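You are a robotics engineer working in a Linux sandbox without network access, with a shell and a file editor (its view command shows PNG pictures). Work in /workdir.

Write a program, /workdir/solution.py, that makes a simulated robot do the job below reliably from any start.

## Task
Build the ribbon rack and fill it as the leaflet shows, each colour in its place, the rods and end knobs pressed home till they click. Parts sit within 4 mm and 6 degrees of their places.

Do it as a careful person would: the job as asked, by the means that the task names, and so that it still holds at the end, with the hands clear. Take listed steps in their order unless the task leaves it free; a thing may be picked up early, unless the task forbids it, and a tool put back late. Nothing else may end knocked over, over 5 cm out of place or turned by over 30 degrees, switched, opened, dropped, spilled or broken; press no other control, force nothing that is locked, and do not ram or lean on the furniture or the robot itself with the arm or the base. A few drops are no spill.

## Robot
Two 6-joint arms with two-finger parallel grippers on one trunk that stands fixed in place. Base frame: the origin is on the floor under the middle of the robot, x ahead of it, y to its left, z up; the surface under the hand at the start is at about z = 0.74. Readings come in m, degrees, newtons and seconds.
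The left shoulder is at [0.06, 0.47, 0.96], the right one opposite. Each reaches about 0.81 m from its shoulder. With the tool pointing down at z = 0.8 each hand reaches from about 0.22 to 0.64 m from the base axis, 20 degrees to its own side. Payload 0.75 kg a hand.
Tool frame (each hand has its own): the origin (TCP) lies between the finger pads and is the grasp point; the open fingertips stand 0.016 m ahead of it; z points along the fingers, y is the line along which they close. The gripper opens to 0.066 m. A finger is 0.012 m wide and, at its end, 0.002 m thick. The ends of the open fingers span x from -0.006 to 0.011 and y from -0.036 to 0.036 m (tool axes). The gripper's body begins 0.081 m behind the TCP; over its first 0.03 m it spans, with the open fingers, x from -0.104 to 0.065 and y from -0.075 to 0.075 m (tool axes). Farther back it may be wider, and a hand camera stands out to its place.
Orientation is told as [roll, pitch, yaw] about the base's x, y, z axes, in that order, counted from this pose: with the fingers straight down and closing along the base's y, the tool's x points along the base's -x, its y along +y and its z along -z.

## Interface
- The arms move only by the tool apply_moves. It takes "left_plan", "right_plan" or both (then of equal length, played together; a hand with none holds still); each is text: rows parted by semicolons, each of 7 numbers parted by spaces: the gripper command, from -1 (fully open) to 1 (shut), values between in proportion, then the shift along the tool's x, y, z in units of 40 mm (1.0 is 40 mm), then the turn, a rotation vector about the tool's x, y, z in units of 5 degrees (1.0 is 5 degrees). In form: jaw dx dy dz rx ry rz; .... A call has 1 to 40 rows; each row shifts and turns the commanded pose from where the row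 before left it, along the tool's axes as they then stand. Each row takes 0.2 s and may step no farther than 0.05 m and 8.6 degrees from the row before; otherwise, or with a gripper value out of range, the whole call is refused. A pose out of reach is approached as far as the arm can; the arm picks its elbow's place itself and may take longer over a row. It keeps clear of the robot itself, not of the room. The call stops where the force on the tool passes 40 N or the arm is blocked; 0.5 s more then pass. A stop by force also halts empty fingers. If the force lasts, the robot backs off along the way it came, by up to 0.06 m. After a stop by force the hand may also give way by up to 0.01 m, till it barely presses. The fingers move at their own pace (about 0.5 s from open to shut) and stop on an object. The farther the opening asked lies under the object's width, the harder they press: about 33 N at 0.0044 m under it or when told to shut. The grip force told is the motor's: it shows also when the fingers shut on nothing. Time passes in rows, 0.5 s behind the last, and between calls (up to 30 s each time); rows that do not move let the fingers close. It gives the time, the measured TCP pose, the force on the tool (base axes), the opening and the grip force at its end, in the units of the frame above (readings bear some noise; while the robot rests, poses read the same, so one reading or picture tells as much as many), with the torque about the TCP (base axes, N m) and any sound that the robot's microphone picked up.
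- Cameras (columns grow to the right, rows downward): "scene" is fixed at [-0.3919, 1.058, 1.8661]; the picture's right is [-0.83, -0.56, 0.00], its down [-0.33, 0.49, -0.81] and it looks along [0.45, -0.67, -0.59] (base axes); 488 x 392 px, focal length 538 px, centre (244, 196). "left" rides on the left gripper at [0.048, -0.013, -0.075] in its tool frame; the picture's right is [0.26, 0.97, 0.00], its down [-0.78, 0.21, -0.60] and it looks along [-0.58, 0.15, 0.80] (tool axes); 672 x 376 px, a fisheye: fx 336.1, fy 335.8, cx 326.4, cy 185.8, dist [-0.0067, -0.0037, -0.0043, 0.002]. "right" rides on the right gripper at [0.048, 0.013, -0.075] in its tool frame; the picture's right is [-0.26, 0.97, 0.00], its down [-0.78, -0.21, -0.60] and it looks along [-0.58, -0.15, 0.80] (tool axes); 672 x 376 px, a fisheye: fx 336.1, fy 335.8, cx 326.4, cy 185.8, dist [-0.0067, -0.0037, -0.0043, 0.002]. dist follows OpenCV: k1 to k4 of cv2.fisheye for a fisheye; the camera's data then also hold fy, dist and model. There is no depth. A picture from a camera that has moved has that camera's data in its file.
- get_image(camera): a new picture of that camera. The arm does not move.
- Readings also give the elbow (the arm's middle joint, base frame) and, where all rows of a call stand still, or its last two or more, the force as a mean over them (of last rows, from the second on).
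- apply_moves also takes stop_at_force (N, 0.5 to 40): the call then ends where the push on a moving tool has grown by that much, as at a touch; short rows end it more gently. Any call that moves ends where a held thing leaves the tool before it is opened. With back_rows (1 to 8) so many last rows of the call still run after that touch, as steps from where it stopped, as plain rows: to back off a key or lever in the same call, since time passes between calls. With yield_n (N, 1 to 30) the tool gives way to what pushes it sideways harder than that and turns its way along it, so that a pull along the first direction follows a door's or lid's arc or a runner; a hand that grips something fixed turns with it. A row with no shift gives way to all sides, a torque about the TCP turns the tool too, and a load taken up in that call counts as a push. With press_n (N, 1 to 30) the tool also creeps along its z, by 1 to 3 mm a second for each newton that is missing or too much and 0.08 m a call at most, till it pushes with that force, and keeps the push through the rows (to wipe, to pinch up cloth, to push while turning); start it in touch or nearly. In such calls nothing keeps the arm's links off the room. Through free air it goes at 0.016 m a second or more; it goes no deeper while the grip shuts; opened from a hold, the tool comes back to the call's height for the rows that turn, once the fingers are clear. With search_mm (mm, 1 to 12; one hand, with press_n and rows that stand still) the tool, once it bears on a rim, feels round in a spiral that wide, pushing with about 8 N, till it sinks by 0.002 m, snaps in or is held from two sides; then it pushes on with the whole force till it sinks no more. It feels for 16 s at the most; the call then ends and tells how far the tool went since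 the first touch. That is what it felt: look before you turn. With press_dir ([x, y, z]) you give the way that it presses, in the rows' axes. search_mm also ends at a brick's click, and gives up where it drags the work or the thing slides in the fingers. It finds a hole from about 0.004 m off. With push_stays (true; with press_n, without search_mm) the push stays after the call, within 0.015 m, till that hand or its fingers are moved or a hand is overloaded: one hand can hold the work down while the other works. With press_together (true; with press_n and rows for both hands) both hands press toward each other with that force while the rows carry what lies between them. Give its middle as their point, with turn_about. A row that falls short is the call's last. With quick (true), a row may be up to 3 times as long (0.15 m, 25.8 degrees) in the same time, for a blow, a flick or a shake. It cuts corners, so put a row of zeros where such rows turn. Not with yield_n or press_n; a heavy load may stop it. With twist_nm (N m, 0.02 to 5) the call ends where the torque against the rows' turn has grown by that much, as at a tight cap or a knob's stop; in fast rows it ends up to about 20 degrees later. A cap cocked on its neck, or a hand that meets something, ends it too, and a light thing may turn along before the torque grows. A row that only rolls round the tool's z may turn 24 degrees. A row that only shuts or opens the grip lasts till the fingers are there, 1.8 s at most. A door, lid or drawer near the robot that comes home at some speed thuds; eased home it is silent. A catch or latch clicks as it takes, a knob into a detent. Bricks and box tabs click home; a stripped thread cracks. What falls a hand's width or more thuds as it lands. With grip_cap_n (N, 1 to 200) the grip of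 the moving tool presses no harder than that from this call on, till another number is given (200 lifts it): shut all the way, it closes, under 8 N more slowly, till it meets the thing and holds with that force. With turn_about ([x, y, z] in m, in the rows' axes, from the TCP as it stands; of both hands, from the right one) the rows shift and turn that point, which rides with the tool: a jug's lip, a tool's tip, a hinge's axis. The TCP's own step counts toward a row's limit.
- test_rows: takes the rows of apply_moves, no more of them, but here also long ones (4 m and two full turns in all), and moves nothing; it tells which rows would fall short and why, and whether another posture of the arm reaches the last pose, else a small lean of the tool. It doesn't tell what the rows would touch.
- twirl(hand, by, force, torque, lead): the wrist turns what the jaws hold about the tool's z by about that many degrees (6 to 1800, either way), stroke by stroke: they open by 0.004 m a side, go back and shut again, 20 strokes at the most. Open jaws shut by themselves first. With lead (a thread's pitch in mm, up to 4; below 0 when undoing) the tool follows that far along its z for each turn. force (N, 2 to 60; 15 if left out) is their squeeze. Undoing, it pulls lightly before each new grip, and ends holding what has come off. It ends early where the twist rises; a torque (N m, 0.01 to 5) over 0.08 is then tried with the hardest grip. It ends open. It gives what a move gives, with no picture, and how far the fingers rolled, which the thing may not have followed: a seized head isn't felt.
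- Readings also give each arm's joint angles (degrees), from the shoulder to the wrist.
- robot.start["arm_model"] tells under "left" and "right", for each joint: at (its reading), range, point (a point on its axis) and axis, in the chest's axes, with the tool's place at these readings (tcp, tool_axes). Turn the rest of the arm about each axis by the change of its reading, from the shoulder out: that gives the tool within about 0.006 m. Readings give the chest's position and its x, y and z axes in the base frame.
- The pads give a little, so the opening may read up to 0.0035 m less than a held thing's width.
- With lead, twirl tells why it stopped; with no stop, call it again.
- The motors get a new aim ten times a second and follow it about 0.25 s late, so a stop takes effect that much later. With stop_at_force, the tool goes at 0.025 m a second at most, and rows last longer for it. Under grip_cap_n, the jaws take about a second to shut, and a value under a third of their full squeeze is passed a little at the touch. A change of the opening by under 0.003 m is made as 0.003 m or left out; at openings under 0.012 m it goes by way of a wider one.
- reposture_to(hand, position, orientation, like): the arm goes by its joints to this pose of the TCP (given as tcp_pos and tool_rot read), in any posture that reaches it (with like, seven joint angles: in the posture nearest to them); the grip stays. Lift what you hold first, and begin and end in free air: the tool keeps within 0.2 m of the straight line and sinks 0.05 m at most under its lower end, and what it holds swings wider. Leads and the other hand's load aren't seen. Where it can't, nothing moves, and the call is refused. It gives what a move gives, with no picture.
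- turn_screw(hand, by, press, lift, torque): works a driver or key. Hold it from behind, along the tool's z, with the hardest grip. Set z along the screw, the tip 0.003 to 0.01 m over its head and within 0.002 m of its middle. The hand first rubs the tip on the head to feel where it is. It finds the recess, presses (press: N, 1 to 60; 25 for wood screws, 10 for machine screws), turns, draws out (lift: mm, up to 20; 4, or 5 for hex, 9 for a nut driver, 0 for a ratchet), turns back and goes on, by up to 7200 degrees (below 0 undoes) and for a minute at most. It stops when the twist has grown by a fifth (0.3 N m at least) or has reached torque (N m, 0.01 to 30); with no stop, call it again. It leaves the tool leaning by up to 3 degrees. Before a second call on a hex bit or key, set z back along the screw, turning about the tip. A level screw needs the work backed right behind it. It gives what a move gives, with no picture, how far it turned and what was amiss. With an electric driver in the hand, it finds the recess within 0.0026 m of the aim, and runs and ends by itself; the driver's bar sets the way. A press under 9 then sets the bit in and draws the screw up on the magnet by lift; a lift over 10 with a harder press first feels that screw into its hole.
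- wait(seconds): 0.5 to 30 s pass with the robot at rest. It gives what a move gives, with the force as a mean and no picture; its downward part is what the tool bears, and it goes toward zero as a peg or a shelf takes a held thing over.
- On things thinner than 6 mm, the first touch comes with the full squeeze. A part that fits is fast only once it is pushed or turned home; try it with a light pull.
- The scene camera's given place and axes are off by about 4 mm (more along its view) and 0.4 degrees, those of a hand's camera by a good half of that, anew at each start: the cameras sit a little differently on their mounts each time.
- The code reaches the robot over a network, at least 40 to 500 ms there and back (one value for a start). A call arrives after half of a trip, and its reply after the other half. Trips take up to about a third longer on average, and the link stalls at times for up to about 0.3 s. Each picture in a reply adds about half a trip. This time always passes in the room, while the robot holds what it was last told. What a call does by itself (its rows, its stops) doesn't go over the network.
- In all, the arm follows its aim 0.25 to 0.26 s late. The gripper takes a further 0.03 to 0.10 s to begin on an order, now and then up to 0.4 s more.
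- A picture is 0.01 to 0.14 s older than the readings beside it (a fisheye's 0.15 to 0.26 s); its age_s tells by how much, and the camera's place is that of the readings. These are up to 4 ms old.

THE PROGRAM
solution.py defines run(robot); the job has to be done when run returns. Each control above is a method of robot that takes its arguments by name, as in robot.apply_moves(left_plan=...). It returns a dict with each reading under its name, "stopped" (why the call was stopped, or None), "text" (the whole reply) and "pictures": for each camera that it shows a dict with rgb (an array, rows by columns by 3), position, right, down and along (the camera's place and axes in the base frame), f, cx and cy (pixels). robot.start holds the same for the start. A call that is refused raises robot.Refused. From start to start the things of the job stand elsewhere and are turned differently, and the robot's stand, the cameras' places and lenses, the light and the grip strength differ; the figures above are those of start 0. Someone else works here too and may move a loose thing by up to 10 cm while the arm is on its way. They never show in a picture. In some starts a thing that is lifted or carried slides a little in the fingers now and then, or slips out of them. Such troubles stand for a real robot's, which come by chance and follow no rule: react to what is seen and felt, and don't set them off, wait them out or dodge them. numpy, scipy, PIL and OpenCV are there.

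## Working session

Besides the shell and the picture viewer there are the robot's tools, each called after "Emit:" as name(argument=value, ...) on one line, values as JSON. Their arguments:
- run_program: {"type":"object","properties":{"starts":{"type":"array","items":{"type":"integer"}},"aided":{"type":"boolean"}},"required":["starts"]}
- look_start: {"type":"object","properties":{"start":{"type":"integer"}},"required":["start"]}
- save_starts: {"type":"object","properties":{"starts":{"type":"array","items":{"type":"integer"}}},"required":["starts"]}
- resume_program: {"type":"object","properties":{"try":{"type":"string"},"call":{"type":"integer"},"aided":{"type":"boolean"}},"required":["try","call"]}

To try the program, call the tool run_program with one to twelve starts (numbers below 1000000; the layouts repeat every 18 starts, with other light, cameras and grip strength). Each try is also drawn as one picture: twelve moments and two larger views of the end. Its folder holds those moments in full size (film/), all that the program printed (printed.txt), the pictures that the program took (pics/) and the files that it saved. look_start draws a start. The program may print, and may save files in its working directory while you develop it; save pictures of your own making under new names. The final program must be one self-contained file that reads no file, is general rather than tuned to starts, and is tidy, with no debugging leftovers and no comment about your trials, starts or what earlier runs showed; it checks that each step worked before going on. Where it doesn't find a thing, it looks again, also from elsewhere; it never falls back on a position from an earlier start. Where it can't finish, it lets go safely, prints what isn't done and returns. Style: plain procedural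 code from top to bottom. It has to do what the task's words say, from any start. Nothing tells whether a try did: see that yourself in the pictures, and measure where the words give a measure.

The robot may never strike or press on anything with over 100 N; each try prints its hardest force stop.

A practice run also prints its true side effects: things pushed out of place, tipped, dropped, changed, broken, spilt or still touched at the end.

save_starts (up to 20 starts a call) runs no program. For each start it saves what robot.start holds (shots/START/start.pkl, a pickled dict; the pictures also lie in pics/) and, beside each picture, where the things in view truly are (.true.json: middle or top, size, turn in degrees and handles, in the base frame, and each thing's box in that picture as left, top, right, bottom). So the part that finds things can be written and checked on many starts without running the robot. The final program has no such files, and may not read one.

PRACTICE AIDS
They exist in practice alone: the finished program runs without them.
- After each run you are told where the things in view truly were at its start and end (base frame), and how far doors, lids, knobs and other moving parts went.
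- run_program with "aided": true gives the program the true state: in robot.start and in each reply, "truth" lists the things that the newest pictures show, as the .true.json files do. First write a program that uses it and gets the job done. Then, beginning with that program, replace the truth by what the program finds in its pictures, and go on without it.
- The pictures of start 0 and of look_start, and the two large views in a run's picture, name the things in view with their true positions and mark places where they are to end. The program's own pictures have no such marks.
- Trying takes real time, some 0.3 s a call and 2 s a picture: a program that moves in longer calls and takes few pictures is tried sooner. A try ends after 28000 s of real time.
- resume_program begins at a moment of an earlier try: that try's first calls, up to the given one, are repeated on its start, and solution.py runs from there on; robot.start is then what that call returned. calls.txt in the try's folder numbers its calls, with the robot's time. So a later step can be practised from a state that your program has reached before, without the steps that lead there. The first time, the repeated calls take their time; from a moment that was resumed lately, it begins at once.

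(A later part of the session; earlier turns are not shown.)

```bash
cd /workdir/w; cat p1_*.py p2_*.py
```

```text
"""Builds the ribbon rack with two arms and their hand cameras.

Every part has a shape model. Its edges are fitted to the hand pictures, and one Kalman filter keeps the
poses of the parts together with the errors of the arms' readings. All moves aim at the filter's poses.
Lengths are in metres (in mm where a table says so), angles in degrees. Poses are 4 x 4 matrices.
"""
import cv2
import numpy as np
from scipy.linalg import block_diag
from scipy.optimize import linear_sum_assignment
from scipy.spatial import ConvexHull

MM = 0.001
DEG = np.pi / 180
X, Y, Z = np.eye(3)
HANDS = ("left", "right")
OTHER = {"left": "right", "right": "left"}
TABLE = 0.74


# ---------------------------------------------------------------- poses

def unit(v):
    return np.asarray(v, float) / (np.linalg.norm(v) + 1e-12)


def skew(v):
    return np.array([[0, -v[2], v[1]], [v[2], 0, -v[0]], [-v[1], v[0], 0]])


def rotation(vector):
    return cv2.Rodrigues(np.array(vector, float))[0]


def turn(axis, degrees):
    return rotation(unit(axis) * degrees * DEG)


def rotation_vector(R):
    sine = np.array([R[2, 1] - R[1, 2], R[0, 2] - R[2, 0], R[1, 0] - R[0, 1]]) / 2
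    angle = np.arctan2(np.linalg.norm(sine), (np.trace(R) - 1) / 2)
    return unit(sine) * angle if angle < 3 else cv2.Rodrigues(np.array(R, float))[0].ravel()


def swing(a, b):
    """The least rotation that takes direction a to direction b."""
    axis = np.cross(a, b)
    return rotation(unit(axis) * np.arctan2(np.linalg.norm(axis), np.dot(a, b)))


def pose(R=None, p=(0, 0, 0)):
    T = np.eye(4)
    T[:3, 3] = p
    if R is not None:
        T[:3, :3] = R
    return T


def shift(x, y, z):
    return pose(None, np.array([x, y, z]) * MM)


def moved(T, step):
    return pose(T[:3, :3], T[:3, 3] + step)


def inverse(T):
    return pose(T[:3, :3].T, -T[:3, :3].T @ T[:3, 3])


def apply(T, points):
    return np.asarray(points) @ T[:3, :3].T + T[:3, 3]


def from_twist(twist):
    return pose(rotation(twist[3:]), twist[:3])


def to_twist(T):
    return np.r_[T[:3, 3], rotation_vector(T[:3, :3])]


def adjoint(T):
    A = np.zeros((6, 6))
    A[:3, :3] = A[3:, 3:] = T[:3, :3]
    A[:3, 3:] = skew(T[:3, 3]) @ T[:3, :3]
    return A


def blend(A, B, part):
    R = A[:3, :3] @ rotation(rotation_vector(A[:3, :3].T @ B[:3, :3]) * part)
    return pose(R, A[:3, 3] + (B[:3, 3] - A[:3, 3]) * part)


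def apart(A, B):
    """Distance and angle between two poses."""
    twist = to_twist(inverse(A) @ B)
    return np.linalg.norm(twist[:3]), np.linalg.norm(twist[3:]) / DEG


def heading(T):
    return np.arctan2(T[1, 0], T[0, 0]) / DEG


def wrap(degrees):
    return (degrees + 180) % 360 - 180


# ---------------------------------------------------------------- the arms' kinematics

SIDE = {"left": -1, "right": 1}
UPPER_ARM, FOREARM, HAND_LENGTH, ARM_BEND = 0.3059, 0.3, 0.1997, 78.77
FLANGE = np.array([[0, 0, 1.0], [0, 1, 0], [-1, 0, 0]])
DOWN = np.diag([-1.0, 1, -1])


def shoulder(hand):
    return np.array([0.06, -0.47 * SIDE[hand], 0.96])


def links(hand, q):
    """The tool's pose, and a point and the axis of each joint."""
    s = SIDE[hand]
    waist = turn(Z, s * q[0])
    elbow = shoulder(hand) + waist @ turn(Y, q[1] - ARM_BEND) @ X * UPPER_ARM
    forearm = waist @ turn(Y, q[1] + q[2] - 90)
    wrist = elbow + forearm[:, 0] * FOREARM
    rolled = forearm @ turn(X, s * q[3])
    R = rolled @ turn(Y, q[4]) @ turn(X, s * q[5]) @ FLANGE
    points = np.array([shoulder(hand), shoulder(hand), elbow, wrist, wrist, wrist])
    axes = np.array([s * Z, waist[:, 1], waist[:, 1], s * forearm[:, 0], rolled[:, 1], s * R[:, 2]])
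    return pose(R, wrist + R[:, 2] * HAND_LENGTH), points, axes


def joints_for(hand, T):
    """The joint angles for a tool pose, with the elbow up and the wrist bent down."""
    s = SIDE[hand]
    wrist = T[:3, 3] - T[:3, 2] * HAND_LENGTH - shoulder(hand)
    rise = np.arcsin(wrist[2] / np.linalg.norm(wrist)) / DEG
    d = np.clip(np.linalg.norm(wrist), 0.05, UPPER_ARM + FOREARM - 1e-5)
    upper = np.arccos((UPPER_ARM ** 2 + d * d - FOREARM ** 2) / (2 * UPPER_ARM * d)) / DEG
    lower = np.arccos((FOREARM ** 2 + d * d - UPPER_ARM ** 2) / (2 * FOREARM * d)) / DEG
    waist = np.arctan2(wrist[1], wrist[0]) / DEG
    lift = ARM_BEND - rise - upper
    bend = 90 - lift - rise + lower
    M = (turn(Z, waist) @ turn(Y, lift + bend - 90)).T @ T[:3, :3] @ FLANGE.T
    return np.array([s * waist, lift, bend, s * np.arctan2(M[1, 0], -M[2, 0]) / DEG,
                     np.arccos(np.clip(M[0, 0], -1, 1)) / DEG, s * np.arctan2(M[0, 1], M[0, 2]) / DEG])


def ease(hand, T):
    """How many degrees the nearest joint is from a limit or a singular posture; below 0, out of reach."""
    q = joints_for(hand, T)
    return min(68 - q[1], q[2] - 26, 150 - q[2], 120 - abs(q[3]), q[4] - 12, 118 - q[4], 168 - abs(q[5]))


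# ---------------------------------------------------------------- shapes (given in mm)
# The rack's frame lies in the middle of the base's top: x along the slot toward the upright's tall end,
# y along the rods toward the upright. Every part has these axes when it is in its place.

OUTLINE, CREASE, HOLLOW = 0, 1, 2      # an edge shows only against the background, always, or as a dark hole's rim
FAINT = 3                              # an outline in front of something of the same colour


def edge_points(points, along, face_a, face_b, kind, spacing):
    count = len(points)
    index = np.arange(count) - count // 2
    rank = np.where(index == 0, 16, np.minimum(index & -index, 16))
    columns = [points * MM] + [np.broadcast_to(v, (count, 3)) for v in (along, face_a, face_b)]
    return np.column_stack(columns + [np.full(count, kind), rank * spacing * MM])


def straight_edge(a, b, face_a, face_b, kind, margin=2.0):
    length = np.linalg.norm(np.subtract(b, a))
    steps = np.arange(margin, length - margin + 0.01, 1.5)
    steps += (length - margin - steps[-1]) / 2
    along = unit(np.subtract(b, a))
    return edge_points(a + steps[:, None] * along, along, face_a, face_b, kind, 1.5)


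def round_edge(centre, face, radius, kind):
    count = 16 if radius < 6 else 32 if radius < 15 else 96
    angles = np.arange(count)[:, None] * 2 * np.pi / count
    across = unit(np.cross(face, [0.3, 0.5, 0.8]))
    out = across * np.cos(angles) + np.cross(face, across) * np.sin(angles)
    wall = -out if kind == HOLLOW else out
    return edge_points(centre + radius * out, np.cross(face, out), face, wall, kind, 2 * np.pi * radius / count)


def prism(outline, axis, low, high, kinds=(OUTLINE, CREASE, OUTLINE), margin=2.0):
    """A convex outline drawn out along an axis. kinds: those of the low, high and side edges, or None."""
    outline = np.array(outline, float)
    runs = np.roll(outline, -1, 0) - outline
    normals = np.insert([unit([v, -u]) for u, v in runs], axis, 0, axis=1)
    up = np.eye(3)[axis]
    lows, highs = np.insert(outline, axis, low, axis=1), np.insert(outline, axis, high, axis=1)
    edges = []
    for i, normal in enumerate(normals):
        j = (i + 1) % len(normals)
        for kind, a, b, face in zip(kinds, (lows[i], highs[i], lows[j]), (lows[j], highs[j], highs[j]),
                                    (-up, up, normals[j])):
            if kind is not None:
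                edges.append(straight_edge(a, b, normal, face, kind, margin))
    corners = np.vstack([lows, highs]) * MM
    planes = np.vstack([normals, -up, up])
    return {"corners": corners, "planes": planes, "offsets": (corners @ planes.T).max(0), "edges": edges}


def block(xs, ys, zs, kinds=(None, None, None), margin=2.0):
    return prism([(xs[0], ys[0]), (xs[1], ys[0]), (xs[1], ys[1]), (xs[0], ys[1])], 2, *zs, kinds, margin)


def drum(centre, axis, low, high, radius, rims=(None, None), sides=True):
    """A cylinder. rims: the kinds of its low and high rims, or None."""
    centre = np.array(centre, float)
    ends = [centre + axis * low, centre + axis * high]
    edges = [round_edge(end, face, radius, kind) for end, face, kind in zip(ends, (-axis, axis), rims)
             if kind is not None]
    corners = np.vstack([round_edge(end, axis, radius, CREASE)[::1 if radius < 6 else 2 if radius < 15 else 4, :3]
                         for end in ends])
    return {"corners": corners, "start": ends[0] * MM, "axis": axis, "length": (high - low) * MM,
            "radius": radius * MM, "sides": sides, "edges": edges}


def hull(corners):
    """The convex body round some corners."""
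    corners = np.array(corners, float) * MM
    planes = np.unique(ConvexHull(corners).equations.round(6), axis=0)
    return {"corners": corners, "planes": planes[:, :3], "offsets": -planes[:, 3], "edges": []}


def shape(colour, solids, marks=(), rounding=0):
    for solid in solids:
        solid["centre"] = (solid["corners"].min(0) + solid["corners"].max(0)) / 2
        solid["reach"] = np.linalg.norm(solid["corners"] - solid["centre"], axis=1).max() * 1.02
    edges = [e for solid in solids for e in solid["edges"]] + list(marks)
    return {"colour": colour, "solids": solids, "edges": np.vstack(edges + [np.zeros((0, 14))]), "rounding": rounding * MM}


SLOT_X, SLOT_Y, SLOT_SIZE = 14.3, 74.7, (60.15, 9.1)
BASE_SIZE = (120, 110, 28)
BAR_X, BAR_Y, BAR_LEGS = -105.4, -10.0, 50.0
BAR_SHOULDER, BAR_FOOT = 22.0, 34.0
UPRIGHT_HALF, TENON = 8.9, 22.3
ROD_HOLES = [(-72.3, 42.0), (0.0, 77.0), (72.3, 112.0)]
ROD_ENDS = [111.4, 92.9, 74.4]
PEG, COLLAR, TIP = 11.4, 7.9, 10.0
SPOOL_WIDTH, SPOOL_RADIUS = 18.0, 28.0
KNOB_HALF, KNOB_RADIUS = 9.0, 12.6


def base_shape():
    x, y, height = BASE_SIZE
    corners = [np.array([SLOT_X + i * SLOT_SIZE[0], SLOT_Y + j * SLOT_SIZE[1], 0])
               for i, j in ((-1, -1), (1, -1), (1, 1), (-1, 1))]
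    marks = [straight_edge(corners[i], corners[(i + 1) % 4], Z, wall, HOLLOW) for i, wall in enumerate((Y, -X, -Y, X))]
    marks += [round_edge([BAR_X, BAR_Y + s * BAR_LEGS, 0], Z, 3.25, HOLLOW) for s in (-1, 1)]
    return shape("beech", [block((-x, x), (-y, y), (-height, 0), (OUTLINE, CREASE, None), 6)], marks)


def upright_shape():
    plate = prism([(-100, 0), (100, 0), (100, 141.6), (51, 141.6), (-100, 69.7)], 1, -UPRIGHT_HALF, UPRIGHT_HALF,
                  (CREASE, CREASE, OUTLINE))
    plate["edges"] = [rows[(rows[:, 2] > 0) | (abs(rows[:, 0]) > 61 * MM)] for rows in plate["edges"]]
    tenon = block((-60, 60), (-UPRIGHT_HALF, UPRIGHT_HALF), (-TENON, 0), (OUTLINE, None, OUTLINE))
    holes = [round_edge([x, -UPRIGHT_HALF, z], -Y, 5.1, HOLLOW) for x, z in ROD_HOLES]
    return shape("walnut", [plate, tenon], holes)


def rod_shape(end):
    return shape("beech", [drum((0, 0, 0), Y, 0, PEG, 4.75, (None, OUTLINE)),
                           drum((0, 0, 0), Y, -COLLAR, 0, 10.2, (CREASE, CREASE)),
                           drum((0, 0, 0), Y, TIP - end, -COLLAR, 5.85, (OUTLINE, None)),
                           drum((0, 0, 0), Y, -end, TIP - end, 3.65, (CREASE, None))])


def knob_shape():
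    return shape("walnut", [drum((0, 0, 0), Y, -KNOB_HALF, KNOB_HALF, KNOB_RADIUS, (OUTLINE, OUTLINE))],
                 [round_edge([0, KNOB_HALF, 0], Y, 4.05, HOLLOW)], 1.3)


def spool_shape(colour):
    half = SPOOL_WIDTH / 2
    return shape(colour, [drum((0, 0, 0), Y, -half, half, SPOOL_RADIUS, (CREASE, CREASE), False)],
                 [round_edge([0, s * half, 0], s * Y, 7.7, HOLLOW) for s in (-1, 1)])


def bar_shape():
    beam = block((-7, 7), (-64, 64), (-6, 6), (OUTLINE, OUTLINE, OUTLINE), 3)
    legs = [drum((0, s * BAR_LEGS, 0), Z, -BAR_SHOULDER, -6, 5.75, (OUTLINE, None)) for s in (-1, 1)]
    pegs = [drum((0, s * BAR_LEGS, 0), Z, 1 - BAR_FOOT, -BAR_SHOULDER, 3.0, (OUTLINE, None)) for s in (-1, 1)]
    return shape("walnut", [beam] + legs + pegs, rounding=1.7)


ROD_HOMES = [(120.1 - 52.1 * k, -66.4, 22) for k in range(3)]
KNOB_HOMES = [(-45.3, -75.6 - 55.1 * k, 19.4) for k in range(3)]
BAR_HOME = (-112.3, -121.3, 41.7)


def mat_shape():
    cradles = [block((x - 10.5, x + 10.5), (y - s - 3.5, y - s + 3.5), (6, 20))
               for (x, y, _), end in zip(ROD_HOMES, ROD_ENDS) for s in (17, end - 19)]
    cradles += [block((x - 14, x + 14), (y - 7, y + 7), (6, 10)) for x, y, _ in KNOB_HOMES]
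    return shape("felt", [block((-150, 150), (-221.5, 28.5), (0, 6), (None, OUTLINE, None), 4),
                          block((-56, 56), (-16, 16), (6, 24.5)), block((-127, -99), (-184, -58), (6, 18.5))] + cradles)


def tray_shape():
    rails = [block((x + s * 23 - 3.5, x + s * 23 + 3.5), (-112, 112), (6, 13)) for x in (-98, 0, 98) for s in (-1, 1)]
    return shape("plywood", [block((-150, 150), (-120, 120), (0, 6), (OUTLINE, OUTLINE, None), 4)] + rails)


def stand_shape():
    """The room that the leaflet's stand takes, from the middle between the mat and the tray."""
    return shape(None, [hull([(x, y, z) for x, z in ((165, 0), (400, 0), (400, 330), (350, 330)) for y in (-250, 250)])])


def slab_shape():
    """The slab on which the robot's arms stand."""
    return shape(None, [block((-250, 185), (-600, 600), (770, 831))])


FINGER_OUTLINE = [[(9.5, 0, 15.7), (-1.4, 0, 15.7), (-11.7, 2.9, -12), (-23.3, 6.1, -45)],
                  [(8.4, 2.4, 15.5), (13.1, 12.5, -8), (18.6, 24.1, -35)]]
FINGER_BODY = [[(9.5, 0, 15.7), (-1.4, 0, 15.7), (8.4, 2.4, 15.7), (-1, 2.4, 15.7), (13.1, 12.5, -8), (-10, 12.5, -8),
                (19.5, 25, -37), (-21, 25, -37), (19.5, 5, -37), (-21, 5, -37)],
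               [(x, y, z) for x, z in ((19.5, -37), (26.5, -43), (28, -52), (22, -85), (-25, -85), (-31, -50),
                                       (-21, -37)) for y in (5.5, 28)]]


def finger_shape(side, outlined):
    """A finger with its inner face at y = 0; outlined: with the edges that the hand's own camera sees."""
    mirror = np.array([1, side, 1])
    marks = []
    for line in FINGER_OUTLINE if outlined else []:
        line = np.array(line) * mirror
        for a, b in zip(line, line[1:]):
            out = np.cross(b - a, a - [48, 0, -75])
            out = unit(out) * np.sign(out @ (a - mirror * [5, 6, -10]))
            marks.append(straight_edge(a, b, out, out, CREASE))
    return shape("finger", [hull(np.array(corners) * mirror) for corners in FINGER_BODY], marks)


def hand_shape():
    return shape("finger", [block((-40, 30), (-75, 75), (-125, -81)), block((-110, -30), (-24, 24), (-135, -81)),
                            block((25, 65), (-25, 25), (-100, -72)), drum((0, 0, 0), Z, -230, -125, 36, sides=False)])
```

```bash
cd /workdir/w; cat p3_*.py
```

```text
# ---------------------------------------------------------------- the filter
# Each thing has a pose on its parent (None: the room) and six places in the covariance, for a small twist
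# in its own frame. A hand's parent pose is what its readings and its arm's errors give.

ARM_SPREAD = np.r_[np.full(6, 2 * DEG), np.full(4, 0.7 * DEG), np.full(3, 10 * MM), np.full(3, 4 * MM),
                   np.full(3, 0.7 * DEG)]       # joint offsets, sag of four joints, arm's place, tool's place
WOBBLE = np.r_[np.full(3, 0.7 * MM), np.full(3, 0.2 * DEG)]     # what these errors leave unexplained
READ_MOUNT = {"left": from_twist(np.array([0.0477, -0.0126, -0.0738, -0.5434, -0.419, 1.2644])),
              "right": from_twist(np.array([0.0477, 0.0128, -0.0753, -0.448, -0.583, 1.7593]))}
MOUNT = {hand: pose(READ_MOUNT[hand][:3, :3], [0.048, 0.013 * SIDE[hand], -0.0757]) for hand in HANDS}

things = {}
arms = {}
world = {}


def spread(mm, degrees, axes=None):
    """A covariance from spreads along and about some axes."""
    A = adjoint(pose(axes))
    return A @ np.diag(np.r_[np.ones(3) * mm * MM, np.ones(3) * degrees * DEG] ** 2) @ A.T


def reserve(count):
    size = len(world["cov"])
    world["cov"] = np.pad(world["cov"], (0, count))
    return slice(size, size + count)


def put(name, parent, T, cov, form=None):
    """Sets a thing's pose anew, forgetting what was known of it."""
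    if name not in things:
        things[name] = {"at": reserve(6), "shape": form}
    thing = things[name]
    thing.update(parent=parent, pose=T, lost=False)
    world["cov"][thing["at"], :] = world["cov"][:, thing["at"]] = 0
    world["cov"][thing["at"], thing["at"]] = cov


def loosen(name, cov):
    world["cov"][things[name]["at"], things[name]["at"]] += cov


def true_tool(hand, read):
    """Where the tool is at a reading, and how that depends on the arm's errors (a twist in the room)."""
    errors = arms[hand]["errors"]
    q = joints_for(hand, read)
    ideal, points, axes = links(hand, q)
    weight = np.einsum("ij,ij->i", np.cross(ideal[:3, 3] - ideal[:3, 2] * 0.1 - points, Z), axes)
    sag = np.zeros((6, 4))
    sag[1:5] = np.diag(weight[1:5] / [0.5, 0.3, 0.1, 0.1])
    bent, points, axes = links(hand, q + (errors[:6] + sag @ errors[6:10]) / DEG)
    T = moved(bent @ inverse(ideal) @ read, errors[10:13]) @ from_twist(errors[13:])
    joints = np.column_stack([np.cross(points + errors[10:13], axes), axes]).T
    return T, np.hstack([joints, joints @ sag, np.eye(6, 3), adjoint(T)])


def where(name):
    if name is None:
        return np.eye(4)
    return (arms[name]["tool"] if name in HANDS else where(things[name]["parent"])) @ things[name]["pose"]


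def on(parent, name):
    """A thing's pose in another thing's frame."""
    return inverse(where(parent)) @ where(name)


def riding(name, carrier):
    return name is not None and (name == carrier or riding(things[name]["parent"], carrier))


def root(name):
    """The thing, on the table or in a hand, on which a thing rides."""
    parent = things[name]["parent"]
    return name if parent is None or parent in HANDS else root(parent)


def lost(name):
    return things[root(name)]["lost"]


def family(carrier):
    """A thing and all that rides on it."""
    return [name for name in things if riding(name, carrier)]


def dependence(name):
    """How a thing's pose, as a twist in the room, depends on the filter's state."""
    A = np.zeros((6, len(world["cov"])))
    while name is not None:
        A[:, things[name]["at"]] = adjoint(where(name))
        if name in HANDS:
            A[:, arms[name]["at"]] = arms[name]["slopes"]
        name = things[name]["parent"]
    return A


def relation(name, against):
    """How a thing's pose relative to another thing, as a twist in its own frame, depends on the state."""
    return adjoint(inverse(where(name))) @ (dependence(name) - dependence(against))


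def doubt(name, against):
    A = relation(name, against)
    return A @ world["cov"] @ A.T


def hand_over(name, parent):
    """Lets a thing ride on another parent from now on."""
    thing, A, cov = things[name], relation(name, parent), world["cov"]
    rows = A @ cov
    rows[:, thing["at"]] = rows @ A.T
    cov[thing["at"], :], cov[:, thing["at"]] = rows, rows.T
    thing.update(pose=on(parent, name), parent=parent)


def measure(name, against, T, cov):
    """Corrects the filter by a thing's pose on another thing, known to within cov."""
    A = relation(name, against)
    gain = world["cov"] @ A.T @ np.linalg.inv(A @ world["cov"] @ A.T + cov)
    correct(snapshot(), gain @ to_twist(inverse(on(against, name)) @ T))
    world["cov"] = world["cov"] - gain @ (A @ world["cov"])


def snapshot():
    return {n: t["pose"] for n, t in things.items()}, {h: a["errors"] for h, a in arms.items()}


def correct(start, change):
    """Sets the state to a snapshot plus a change."""
    for name, T in start[0].items():
        step = change[things[name]["at"]]
        things[name]["pose"] = T @ from_twist(step) if step.any() else T
    for hand, arm in arms.items():
        arm["errors"] = start[1][hand] + change[arm["at"]]
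        arm["tool"], arm["slopes"] = true_tool(hand, arm["read"])


def note_pose(hand, read):
    """Takes a new reading of a tool's pose; the unexplained error is renewed as the arm moves."""
    arm, thing = arms[hand], things[hand]
    distance, angle = apart(arm["read"], read)
    keep = np.exp(-(distance + angle * 0.003) / 0.06 - 0.01)
    thing["pose"] = from_twist(to_twist(thing["pose"]) * keep)
    world["cov"][thing["at"], :] *= keep
    world["cov"][:, thing["at"]] *= keep
    loosen(hand, np.diag(WOBBLE ** 2) * (1 - keep ** 2))
    arm["read"] = read
    arm["tool"], arm["slopes"] = true_tool(hand, read)


def read_pose(reply, hand):
    roll, pitch, yaw = reply[hand + "_tool_rot"]
    return pose(turn(Z, yaw) @ turn(Y, pitch) @ turn(X, roll) @ DOWN, reply[hand + "_tcp_pos"])


def note_gap(hand, gap):
    arms[hand]["gap"] = gap
    for side in (-1, 1):
        things[f"{hand} finger {side}"]["pose"] = pose(None, Y * side * gap / 2)


def start_filter(reply):
    for table in (things, arms, world):
        table.clear()
    world.update(cov=np.zeros((0, 0)), white={})
    for hand in HANDS:
        read = read_pose(reply, hand)
        arm = arms[hand] = {"at": reserve(len(ARM_SPREAD)), "errors": np.zeros(len(ARM_SPREAD)), "read": read}
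        arm["tool"], arm["slopes"] = true_tool(hand, read)
        cov = np.diag(ARM_SPREAD ** 2)
        tip = np.hstack([np.eye(3), -skew(read[:3, 3])]) @ arm["slopes"]      # the tool's place is off by a few mm only
        gain = cov @ tip.T @ np.linalg.inv(tip @ cov @ tip.T + np.eye(3) * (6 * MM) ** 2)
        world["cov"][arm["at"], arm["at"]] = cov - gain @ tip @ cov
        put(hand, None, np.eye(4), np.diag(WOBBLE ** 2), hand_shape())
        put(hand + " eye", hand, MOUNT[hand], spread(2.2, 0.25))
        for side in (-1, 1):
            put(f"{hand} finger {side}", hand, np.eye(4), spread(0, 0), finger_shape(side, True))
        note_gap(hand, reply[hand + "_finger_gap"])


# ---------------------------------------------------------------- pictures

# log(red / green), log(blue / green) against the table's grey: mean, spread along and across the way from
# grey to that mean; then the least and the most brightness against the table's.
COLOURS = {
    "beech": (0.26, -0.44, 0.11, 0.05, 0.3, 3.0), "walnut": (0.36, -0.32, 0.12, 0.055, 0.08, 1.1),
    "felt": (-0.42, -0.28, 0.14, 0.07, 0.15, 1.5), "plywood": (0.27, -0.33, 0.1, 0.05, 0.2, 1.1),
    "finger": (0.03, -0.06, 0.08, 0.08, 0.0, 0.75), "black": (0.02, -0.04, 0.07, 0.07, 0.0, 0.75),
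    "red": (1.0, -0.02, 0.3, 0.12, 0.1, 2.0), "orange": (0.55, -0.85, 0.25, 0.12, 0.2, 2.5),
    "yellow": (0.16, -1.1, 0.35, 0.1, 0.2, 2.5), "green": (-0.65, -0.62, 0.25, 0.12, 0.1, 2.0),
    "blue": (-0.5, 0.5, 0.22, 0.12, 0.1, 2.0), "purple": (0.42, 0.72, 0.25, 0.12, 0.1, 2.0),
    "pink": (0.58, 0.24, 0.2, 0.1, 0.25, 2.5), "teal": (-0.85, -0.06, 0.3, 0.09, 0.1, 2.0)}
NO_MARKS = np.zeros((0, 4))


def project(lens, points):
    """Pixels of points in the camera's frame."""
    radius = np.hypot(points[..., 0], points[..., 1]) + 1e-12
    angle = np.arctan2(radius, points[..., 2])
    scale = angle * np.polyval(np.r_[lens["dist"][::-1], 1], np.minimum(angle, 1.4) ** 2) / radius
    return points[..., :2] * scale[..., None] * [lens["f"], lens["fy"]] + [lens["cx"], lens["cy"]]


def pixel_step(lens, points, directions):
    """Pixels that points move for each metre along directions."""
    return (project(lens, points + directions * 1e-5) - project(lens, points)) / 1e-5


def in_frame(view, pixels, border=3):
    size = np.array(view["image"].shape[1::-1])
    inside = ((pixels > border) & (pixels < size - 1 - border)).all(-1)
    return inside & (np.linalg.norm(pixels - [view["lens"]["cx"], view["lens"]["cy"]], axis=-1) < 345)


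def sample(image, pixels):
    flat = pixels.reshape(-1, 2).astype(np.float32)
    rows = np.pad(flat, ((0, -len(flat) % 256 + 256), (0, 0))).reshape(-1, 256, 2)
    values = cv2.remap(image, rows, None, cv2.INTER_LINEAR, borderMode=cv2.BORDER_REPLICATE)
    return values.reshape(-1, *image.shape[2:])[:len(flat)].reshape(pixels.shape[:-1] + image.shape[2:])


def tint(rgb):
    """Two logarithmic colour ratios and the logarithm of the brightness."""
    logs = np.log(rgb + 8.0)
    return np.stack([logs[..., 0] - logs[..., 1], logs[..., 2] - logs[..., 1], np.log(rgb.mean(-1) + 2.0)], -1)


def likeness(tints, colour):
    """From 0 to 1: how well tints (against the table's) go with a colour."""
    if colour == "ribbon":
        return np.max([likeness(tints, one) for one in set(SPOOL_COLOURS) - {"black"}], axis=0)
    red, blue, along, across, dark, bright = COLOURS[colour]
    way = unit([red, blue])
    a, b = tints[..., 0] - red, tints[..., 1] - blue
    off = ((a * way[0] + b * way[1]) / along) ** 2 + ((b * way[0] - a * way[1]) / across) ** 2
    light = np.maximum(0, np.maximum(np.log(dark + 1e-3) - tints[..., 2], tints[..., 2] - np.log(bright)))
    return 1 / (1 + ((off + (light / 0.1) ** 2) / 6) ** 2)


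def crosses(solid, eye, rays, lengths):
    """Which rays from the eye pass through a solid before they end."""
    skin = 0.3 * MM
    if "planes" in solid:
        planes, offsets, near, far = solid["planes"], solid["offsets"] - skin, 0, lengths
    else:
        axis, start = solid["axis"], eye - solid["start"]
        planes = np.array([-axis, axis])
        offsets = planes @ solid["start"] + [-skin, solid["length"] - skin]
        flat, start = rays - np.outer(rays @ axis, axis), start - axis * (start @ axis)
        a, b = (flat ** 2).sum(1) + 1e-12, flat @ start
        root = np.sqrt(np.maximum(b * b - a * (start @ start - (solid["radius"] - skin) ** 2), 0))
        near, far = np.maximum((-b - root) / a, 0), np.minimum((-b + root) / a, lengths)
    slopes = rays @ planes.T + 1e-12
    meets = (offsets - planes @ eye) / slopes
    return np.maximum(near, np.where(slopes < 0, meets, -9).max(1)) < np.minimum(far, np.where(slopes > 0, meets, 9).min(1))


def hidden(hand, points, names):
    """Which points, in the frame of a hand's camera, lie behind one of these things."""
    lengths = np.linalg.norm(points, axis=1)
    rays = points / lengths[:, None]
    covered = np.zeros(len(points), bool)
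    camera = inverse(where(hand + " eye"))
    for name in names if len(points) else ():
        T = camera @ where(name)
        eye = inverse(T)[:3, 3]
        for solid in things[name]["shape"]["solids"]:
            centre = apply(T, solid["centre"])
            ahead = rays @ centre
            near = np.flatnonzero((centre @ centre - np.maximum(ahead, 0) ** 2 < solid["reach"] ** 2)
                                  & (lengths > ahead - solid["reach"]) & ~covered)
            if len(near):
                covered[near] = crosses(solid, eye, rays[near] @ T[:3, :3], lengths[near])
    return covered


def facing_edges(form, eye):
    """The edge points of a shape that face an eye: place, direction, way out, kind (OUTLINE if against the
    background) and the spacing that they stand for."""
    rows = [form["edges"]]
    for solid in form["solids"]:
        if solid.get("sides"):
            axis, to_eye = solid["axis"], eye - solid["start"]
            to_eye = to_eye - axis * (to_eye @ axis)
            cosine = min(solid["radius"] / np.linalg.norm(to_eye), 1)
            for side in (-1, 1):
                out = unit(to_eye) * cosine + side * np.cross(axis, unit(to_eye)) * np.sqrt(1 - cosine ** 2)
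                a = (solid["start"] + out * solid["radius"]) / MM
                rows.append(straight_edge(a, a + axis * solid["length"] / MM, out + 0.3 * unit(to_eye),
                                          out - 0.3 * unit(to_eye), OUTLINE))
    rows = np.vstack(rows)
    sight = eye - rows[:, :3]
    sight /= np.linalg.norm(sight, axis=1)[:, None]
    a, b, kind = (sight * rows[:, 6:9]).sum(1), (sight * rows[:, 9:12]).sum(1), rows[:, 12]
    if form["colour"] == "finger":
        return rows[:, :3], rows[:, 3:6], rows[:, 6:9], np.full(len(rows), OUTLINE), rows[:, 13]
    outline = (a * b < 0) & (kind != HOLLOW)
    keep = outline | ((kind == CREASE) & (np.minimum(a, b) > 0.12)) | ((kind == HOLLOW) & (a > 0.25))
    corner = (rows[:, 6:9] + rows[:, 9:12]) / (1 + (rows[:, 6:9] * rows[:, 9:12]).sum(1))[:, None]
    out = np.where(outline[:, None], rows[:, 6:9] * abs(b)[:, None] + rows[:, 9:12] * abs(a)[:, None], corner)
    out /= np.linalg.norm(out, axis=1)[:, None]
    points = rows[:, :3] + (out - corner) * form["rounding"] * (kind != HOLLOW)[:, None]
    out = np.where((kind == HOLLOW)[:, None], rows[:, 9:12], out)
    return points[keep], rows[keep, 3:6], out[keep], np.where(outline, OUTLINE, kind)[keep], rows[keep, 13]


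def visible_edges(view, names):
    """The edge points of these things that the picture should show, some 4 pixels apart."""
    hand, lens = view["hand"], view["lens"]
    camera = inverse(where(hand + " eye"))
    found = []
    for number, name in enumerate(names):
        T = camera @ where(name)
        local, along, out, kind, spacing = facing_edges(things[name]["shape"], inverse(T)[:3, 3])
        points, out = apply(T, local), out @ T[:3, :3].T
        pixels, runs = project(lens, points), pixel_step(lens, points, along @ T[:3, :3].T)
        speed = np.linalg.norm(runs, axis=1) + 1e-9
        normals = runs[:, ::-1] * [-1, 1] / speed[:, None]
        normals *= np.sign((pixel_step(lens, points, out) * normals).sum(1))[:, None]
        keep = in_frame(view, pixels) & (points[:, 2] > 0) & (spacing * speed > 3)
        keep &= name.startswith(hand) | (sample(view["fingers"], pixels) < 0.5)
        corners = points + out * 0.42 * things[name]["shape"]["rounding"]
        beyond = (corners + out * 0.008 * np.linalg.norm(points, axis=1)[:, None]) * 3
        found.append(np.column_stack([local, corners, beyond, pixels, normals, kind, np.full(len(kind), number)])[keep])
    found = np.vstack(found)
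    solid = [name for name, thing in things.items() if thing["shape"] and not lost(name) and name != hand]
    fingers = [name for name in solid if name.startswith(hand)]
    colours = np.array([things[name]["shape"]["colour"] for name in names])[found[:, 14].astype(int)]
    for colour in ("walnut", "beech"):
        rows = np.flatnonzero((colours == colour) & (found[:, 13] == OUTLINE))
        alike = [name for name in solid if things[name]["shape"]["colour"] == colour]
        found[rows[hidden(hand, found[rows, 6:9], alike)], 13] = FAINT
    covered = hidden(hand, found[:, 3:6], set(solid) - set(fingers))
    found = found[~covered & ~(hidden(hand, found[:, 3:6], fingers) & (colours != "finger"))]
    return {"local": found[:, :3], "pixels": found[:, 9:11], "normals": found[:, 11:13], "kind": found[:, 13],
            "thing": found[:, 14].astype(int)}


def paint(view, names, grow):
    """A mask of where these things lie in the picture, grown by some pixels."""
    mask = np.zeros(view["image"].shape[:2], np.uint8)
    camera = inverse(where(view["hand"] + " eye"))
    for name in names:
        for solid in things[name]["shape"]["solids"]:
            corners = apply(camera @ where(name), solid["corners"])
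            corners = corners[corners[:, 2] > 0.002]
            if len(corners) > 2:
                rim = corners[cv2.convexHull((corners[:, :2] / corners[:, 2:]).astype(np.float32), returnPoints=False)[:, 0]]
                steps = np.linspace(0, 1, 6, endpoint=False)[:, None]
                rim = (rim[:, None] * (1 - steps) + np.roll(rim, -1, 0)[:, None] * steps).reshape(-1, 3)
                cv2.fillPoly(mask, [project(view["lens"], rim).round().astype(np.int32)], 1)
    return cv2.dilate(mask, cv2.getStructuringElement(cv2.MORPH_ELLIPSE, (2 * grow + 1,) * 2)).astype(np.float32)


def edge_candidates(view, edges, names, widths):
    """Across each edge point, the three likeliest edges of the picture: offsets and scores."""
    reach = np.ceil(widths.max()) + 3
    steps = np.arange(-reach, reach + 0.1, 0.5)
    normals = edges["normals"][:, None]
    line = edges["pixels"][:, None] + steps[:, None] * normals
    rgb = sum(sample(view["image"], line + side * normals[..., ::-1] * [-1, 1]) for side in (-1, 0, 1)) / 3
    slope = np.linalg.norm(rgb[:, 2:] - rgb[:, :-2], axis=2)[:, 2:-2]
    before, peak, after = slope[:, :-2], slope[:, 1:-1], slope[:, 2:]
    inner, outer = rgb[:, :-8], rgb[:, 8:]
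    offsets = steps[4:-4] + np.clip(0.25 * (before - after) / np.minimum(before - 2 * peak + after, -1e-6), -0.25, 0.25)
    contrast = np.linalg.norm(inner - outer, axis=2) / (inner.mean(2) + outer.mean(2) + 50)
    score = np.clip(contrast / 0.12, 0, 1) * np.clip(peak / 5, 0, 1) * (0.8 + 0.2 * peak / (peak.max(1, keepdims=True) + 1e-6))
    tints = [tint(side) - view["white"] for side in (inner, outer)]
    for number, name in enumerate(names):
        rows = edges["thing"] == number
        inside, outside = (likeness(t[rows], things[name]["shape"]["colour"]) for t in tints)
        kind, darker = edges["kind"][rows, None], (tints[1] - tints[0])[rows, :, 2] < -0.03
        score[rows] *= np.select([(kind == OUTLINE) | (kind == FAINT), kind == CREASE],
                                 [(0.1 + 0.9 * inside) * (1 - 0.4 * outside), 0.7 * np.minimum(inside, outside)],
                                 (0.2 + 0.8 * inside) * darker)
    score *= (peak > before) & (peak >= after) & (abs(offsets) < widths[:, None])
    best = np.argsort(-score, axis=1)[:, :3]
    return np.take_along_axis(offsets, best, 1), np.take_along_axis(score, best, 1)


def edge_slopes(view, edges, relative):
    """How far the edge points have moved across their edges, and how that depends on their things' twists."""
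    T = np.array(relative)[edges["thing"]]
    points = np.einsum("nij,nj->ni", T[:, :3, :3], edges["local"]) + T[:, :3, 3]
    pixels = project(view["lens"], points)
    pull = np.column_stack([((project(view["lens"], points + T[:, :3, k] * 1e-5) - pixels) * edges["normals"]).sum(1)
                            for k in range(3)]) / 1e-5
    return ((pixels - edges["pixels"]) * edges["normals"]).sum(1), np.hstack([pull, np.cross(edges["local"], pull)])


def settle(view, names):
    """Fits these things' edges to the picture and corrects the filter's poses. Gives the covariance that
    follows and each thing's marks: for each edge point its pixel, its kind and whether it was found."""
    eye, count = view["hand"] + " eye", len(names)
    start, cov = snapshot(), world["cov"]
    model_error = block_diag(*[spread(0.08, 0.1) if "finger" in name else spread(0.15, 0.1) for name in names])
    extra, change, after = np.zeros(6 * count), np.zeros(len(cov)), None
    for stage in range(4):
        A = np.vstack([relation(name, eye) for name in names])
        before = A @ cov @ A.T + model_error
        edges = visible_edges(view, names)
        thing = edges["thing"]
        if len(thing) == 0:
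            return cov, {name: NO_MARKS for name in names}
        slopes = edge_slopes(view, edges, [on(eye, name) for name in names])[1]
        own = before.reshape(count, 6, count, 6)[np.arange(count), :, np.arange(count)]
        doubts = np.sqrt(np.einsum("ni,nij,nj->n", slopes, own[thing], slopes))
        widths = np.clip((3 * doubts + 2).clip(0, 18) / 2 ** stage, 3, None)
        offsets, scores = edge_candidates(view, edges, names, widths)
        for sharpen in (0.6, 0.4, 0.28):
            relative = [on(eye, name) @ from_twist(extra[6 * k:6 * k + 6]) for k, name in enumerate(names)]
            gone, slopes = edge_slopes(view, edges, relative)
            misses = offsets - gone[:, None]
            weights = scores / (1 + (misses / (widths * sharpen)[:, None]) ** 2) ** 2
            best = weights.argmax(1)[:, None]
            miss, weight, score = (np.take_along_axis(v, best, 1)[:, 0] for v in (misses, weights, scores))
            weighted = slopes * (weight / (widths * 0.3) ** 2)[:, None]
            H = block_diag(*[weighted[thing == k].T @ slopes[thing == k] for k in range(count)])
            pull = np.concatenate([weighted[thing == k].T @ miss[thing == k] for k in range(count)])
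            mixing = np.linalg.inv(np.eye(6 * count) + H @ before)
            force = mixing @ (pull + H @ (A @ change + extra))
            change, extra = cov @ (A.T @ force), model_error @ force
            correct(start, change)
        if widths.max() <= 3:
            break
    after = cov - cov @ A.T @ (mixing @ H) @ A @ cov
    good = (abs(miss) < 1.2) & (score > 0.15)
    return (after + after.T) / 2, {name: np.column_stack([edges["pixels"], edges["kind"], good])[thing == k]
                                   for k, name in enumerate(names)}


def support(marks, kinds=(OUTLINE, HOLLOW, FAINT)):
    """How many edge points of these kinds should show, and which share of them was found."""
    marks = marks[np.isin(marks[:, 2], kinds)]
    count = np.where((marks[:, 2] == FAINT) & (marks[:, 3] == 0), 0.35, 1).sum()
    return count, marks[:, 3].sum() / max(1, count)


def pixel_doubts(view, names):
    """For each thing of which the picture should show enough: by how many pixels its edges may be off."""
    eye, edges = view["hand"] + " eye", visible_edges(view, names)
    slopes = edge_slopes(view, edges, [on(eye, name) for name in names])[1]
    own = [slopes[edges["thing"] == k] for k in range(len(names))]
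    return {name: np.sqrt(((rows @ doubt(name, eye)) * rows).sum(1).mean())
            for name, rows in zip(names, own) if len(rows) >= 6}


def fit(view, sought=()):
    """Corrects the filter by a picture, beginning with the sought things and those whose places in it are best
    known. Things whose edges aren't where they should be are left out."""
    hand, view["marks"] = view["hand"], {}
    unseen = (OTHER[hand], hand) if arms[hand]["gap"] < 8 * MM else OTHER[hand]
    left = [name for name, thing in things.items() if thing["shape"] and len(thing["shape"]["edges"])
            and not lost(name) and not name.startswith(unseen)]
    for first in (True, False):
        doubts = pixel_doubts(view, left) if left else {}
        least = min([value for name, value in doubts.items() if things[name]["parent"] != hand], default=0)
        limit = np.clip(2 * least, 5, 12) if first and not sought else 5
        names = [name for name, value in doubts.items() if value < limit or any(riding(name, one) for one in sought)]
        left = [name for name in doubts if name not in names]
        start = snapshot()
        while names:
            cov, marks = settle(view, names)
            view["marks"].update(marks)
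            poor = [name for name in names if support(marks[name])[1] < (0.5 if doubts[name] < 3 else 0.65)]
            if not poor:
                world["cov"] = cov
                break
            correct(start, np.zeros(len(cov)))
            names = [name for name in names if name not in poor]


def plane_pixels(view, points):
    """Pixels of points of the room, and whether the picture shows them past the fingers."""
    local = apply(inverse(where(view["hand"] + " eye")), points)
    pixels = project(view["lens"], local)
    return pixels, in_frame(view, pixels) & (local[..., 2] > 0) & (sample(view["fingers"], pixels) < 0.5)


def make_view(hand, picture):
    """Takes in a hand's picture with the reading that comes with it."""
    axes = np.column_stack([picture["right"], picture["down"], picture["along"]])
    u, _, v = np.linalg.svd(axes)
    note_pose(hand, pose(u @ v, picture["position"]) @ inverse(READ_MOUNT[hand]))
    view = {"hand": hand, "marks": {}, "lens": {key: picture[key] for key in ("f", "fy", "cx", "cy", "dist")},
            "image": cv2.GaussianBlur(picture["rgb"].astype(np.float32), (0, 0), 0.6)}
    fingers = [f"{hand} finger {side}" for side in (-1, 1)]
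    view["fingers"] = paint(view, fingers, 5 if hand in world["white"] else 16)
    xs, ys = np.meshgrid(np.arange(0.3, 0.66, 0.008), np.arange(-0.6, 0.55, 0.008))
    pixels, shown = plane_pixels(view, np.column_stack([xs.ravel(), ys.ravel(), np.full(xs.size, TABLE)]))
    tints = tint(sample(view["image"], pixels[shown]))
    tints = tints[(tints[:, 2] > np.log(55)) & (tints[:, 2] < np.log(215))]
    white = world["white"].get(hand, np.array([0, 0.03, np.log(130)]))
    for window in (0.06, 0.04) if hand in world["white"] else (0.22, 0.12, 0.06):
        grey = tints[np.linalg.norm(tints[:, :2] - white[:2], axis=1) < window]
        if len(grey) > 150:
            white = np.median(grey, axis=0)
    world["white"].setdefault(hand, white)
    view["white"] = white.astype(np.float32)
    return view
```

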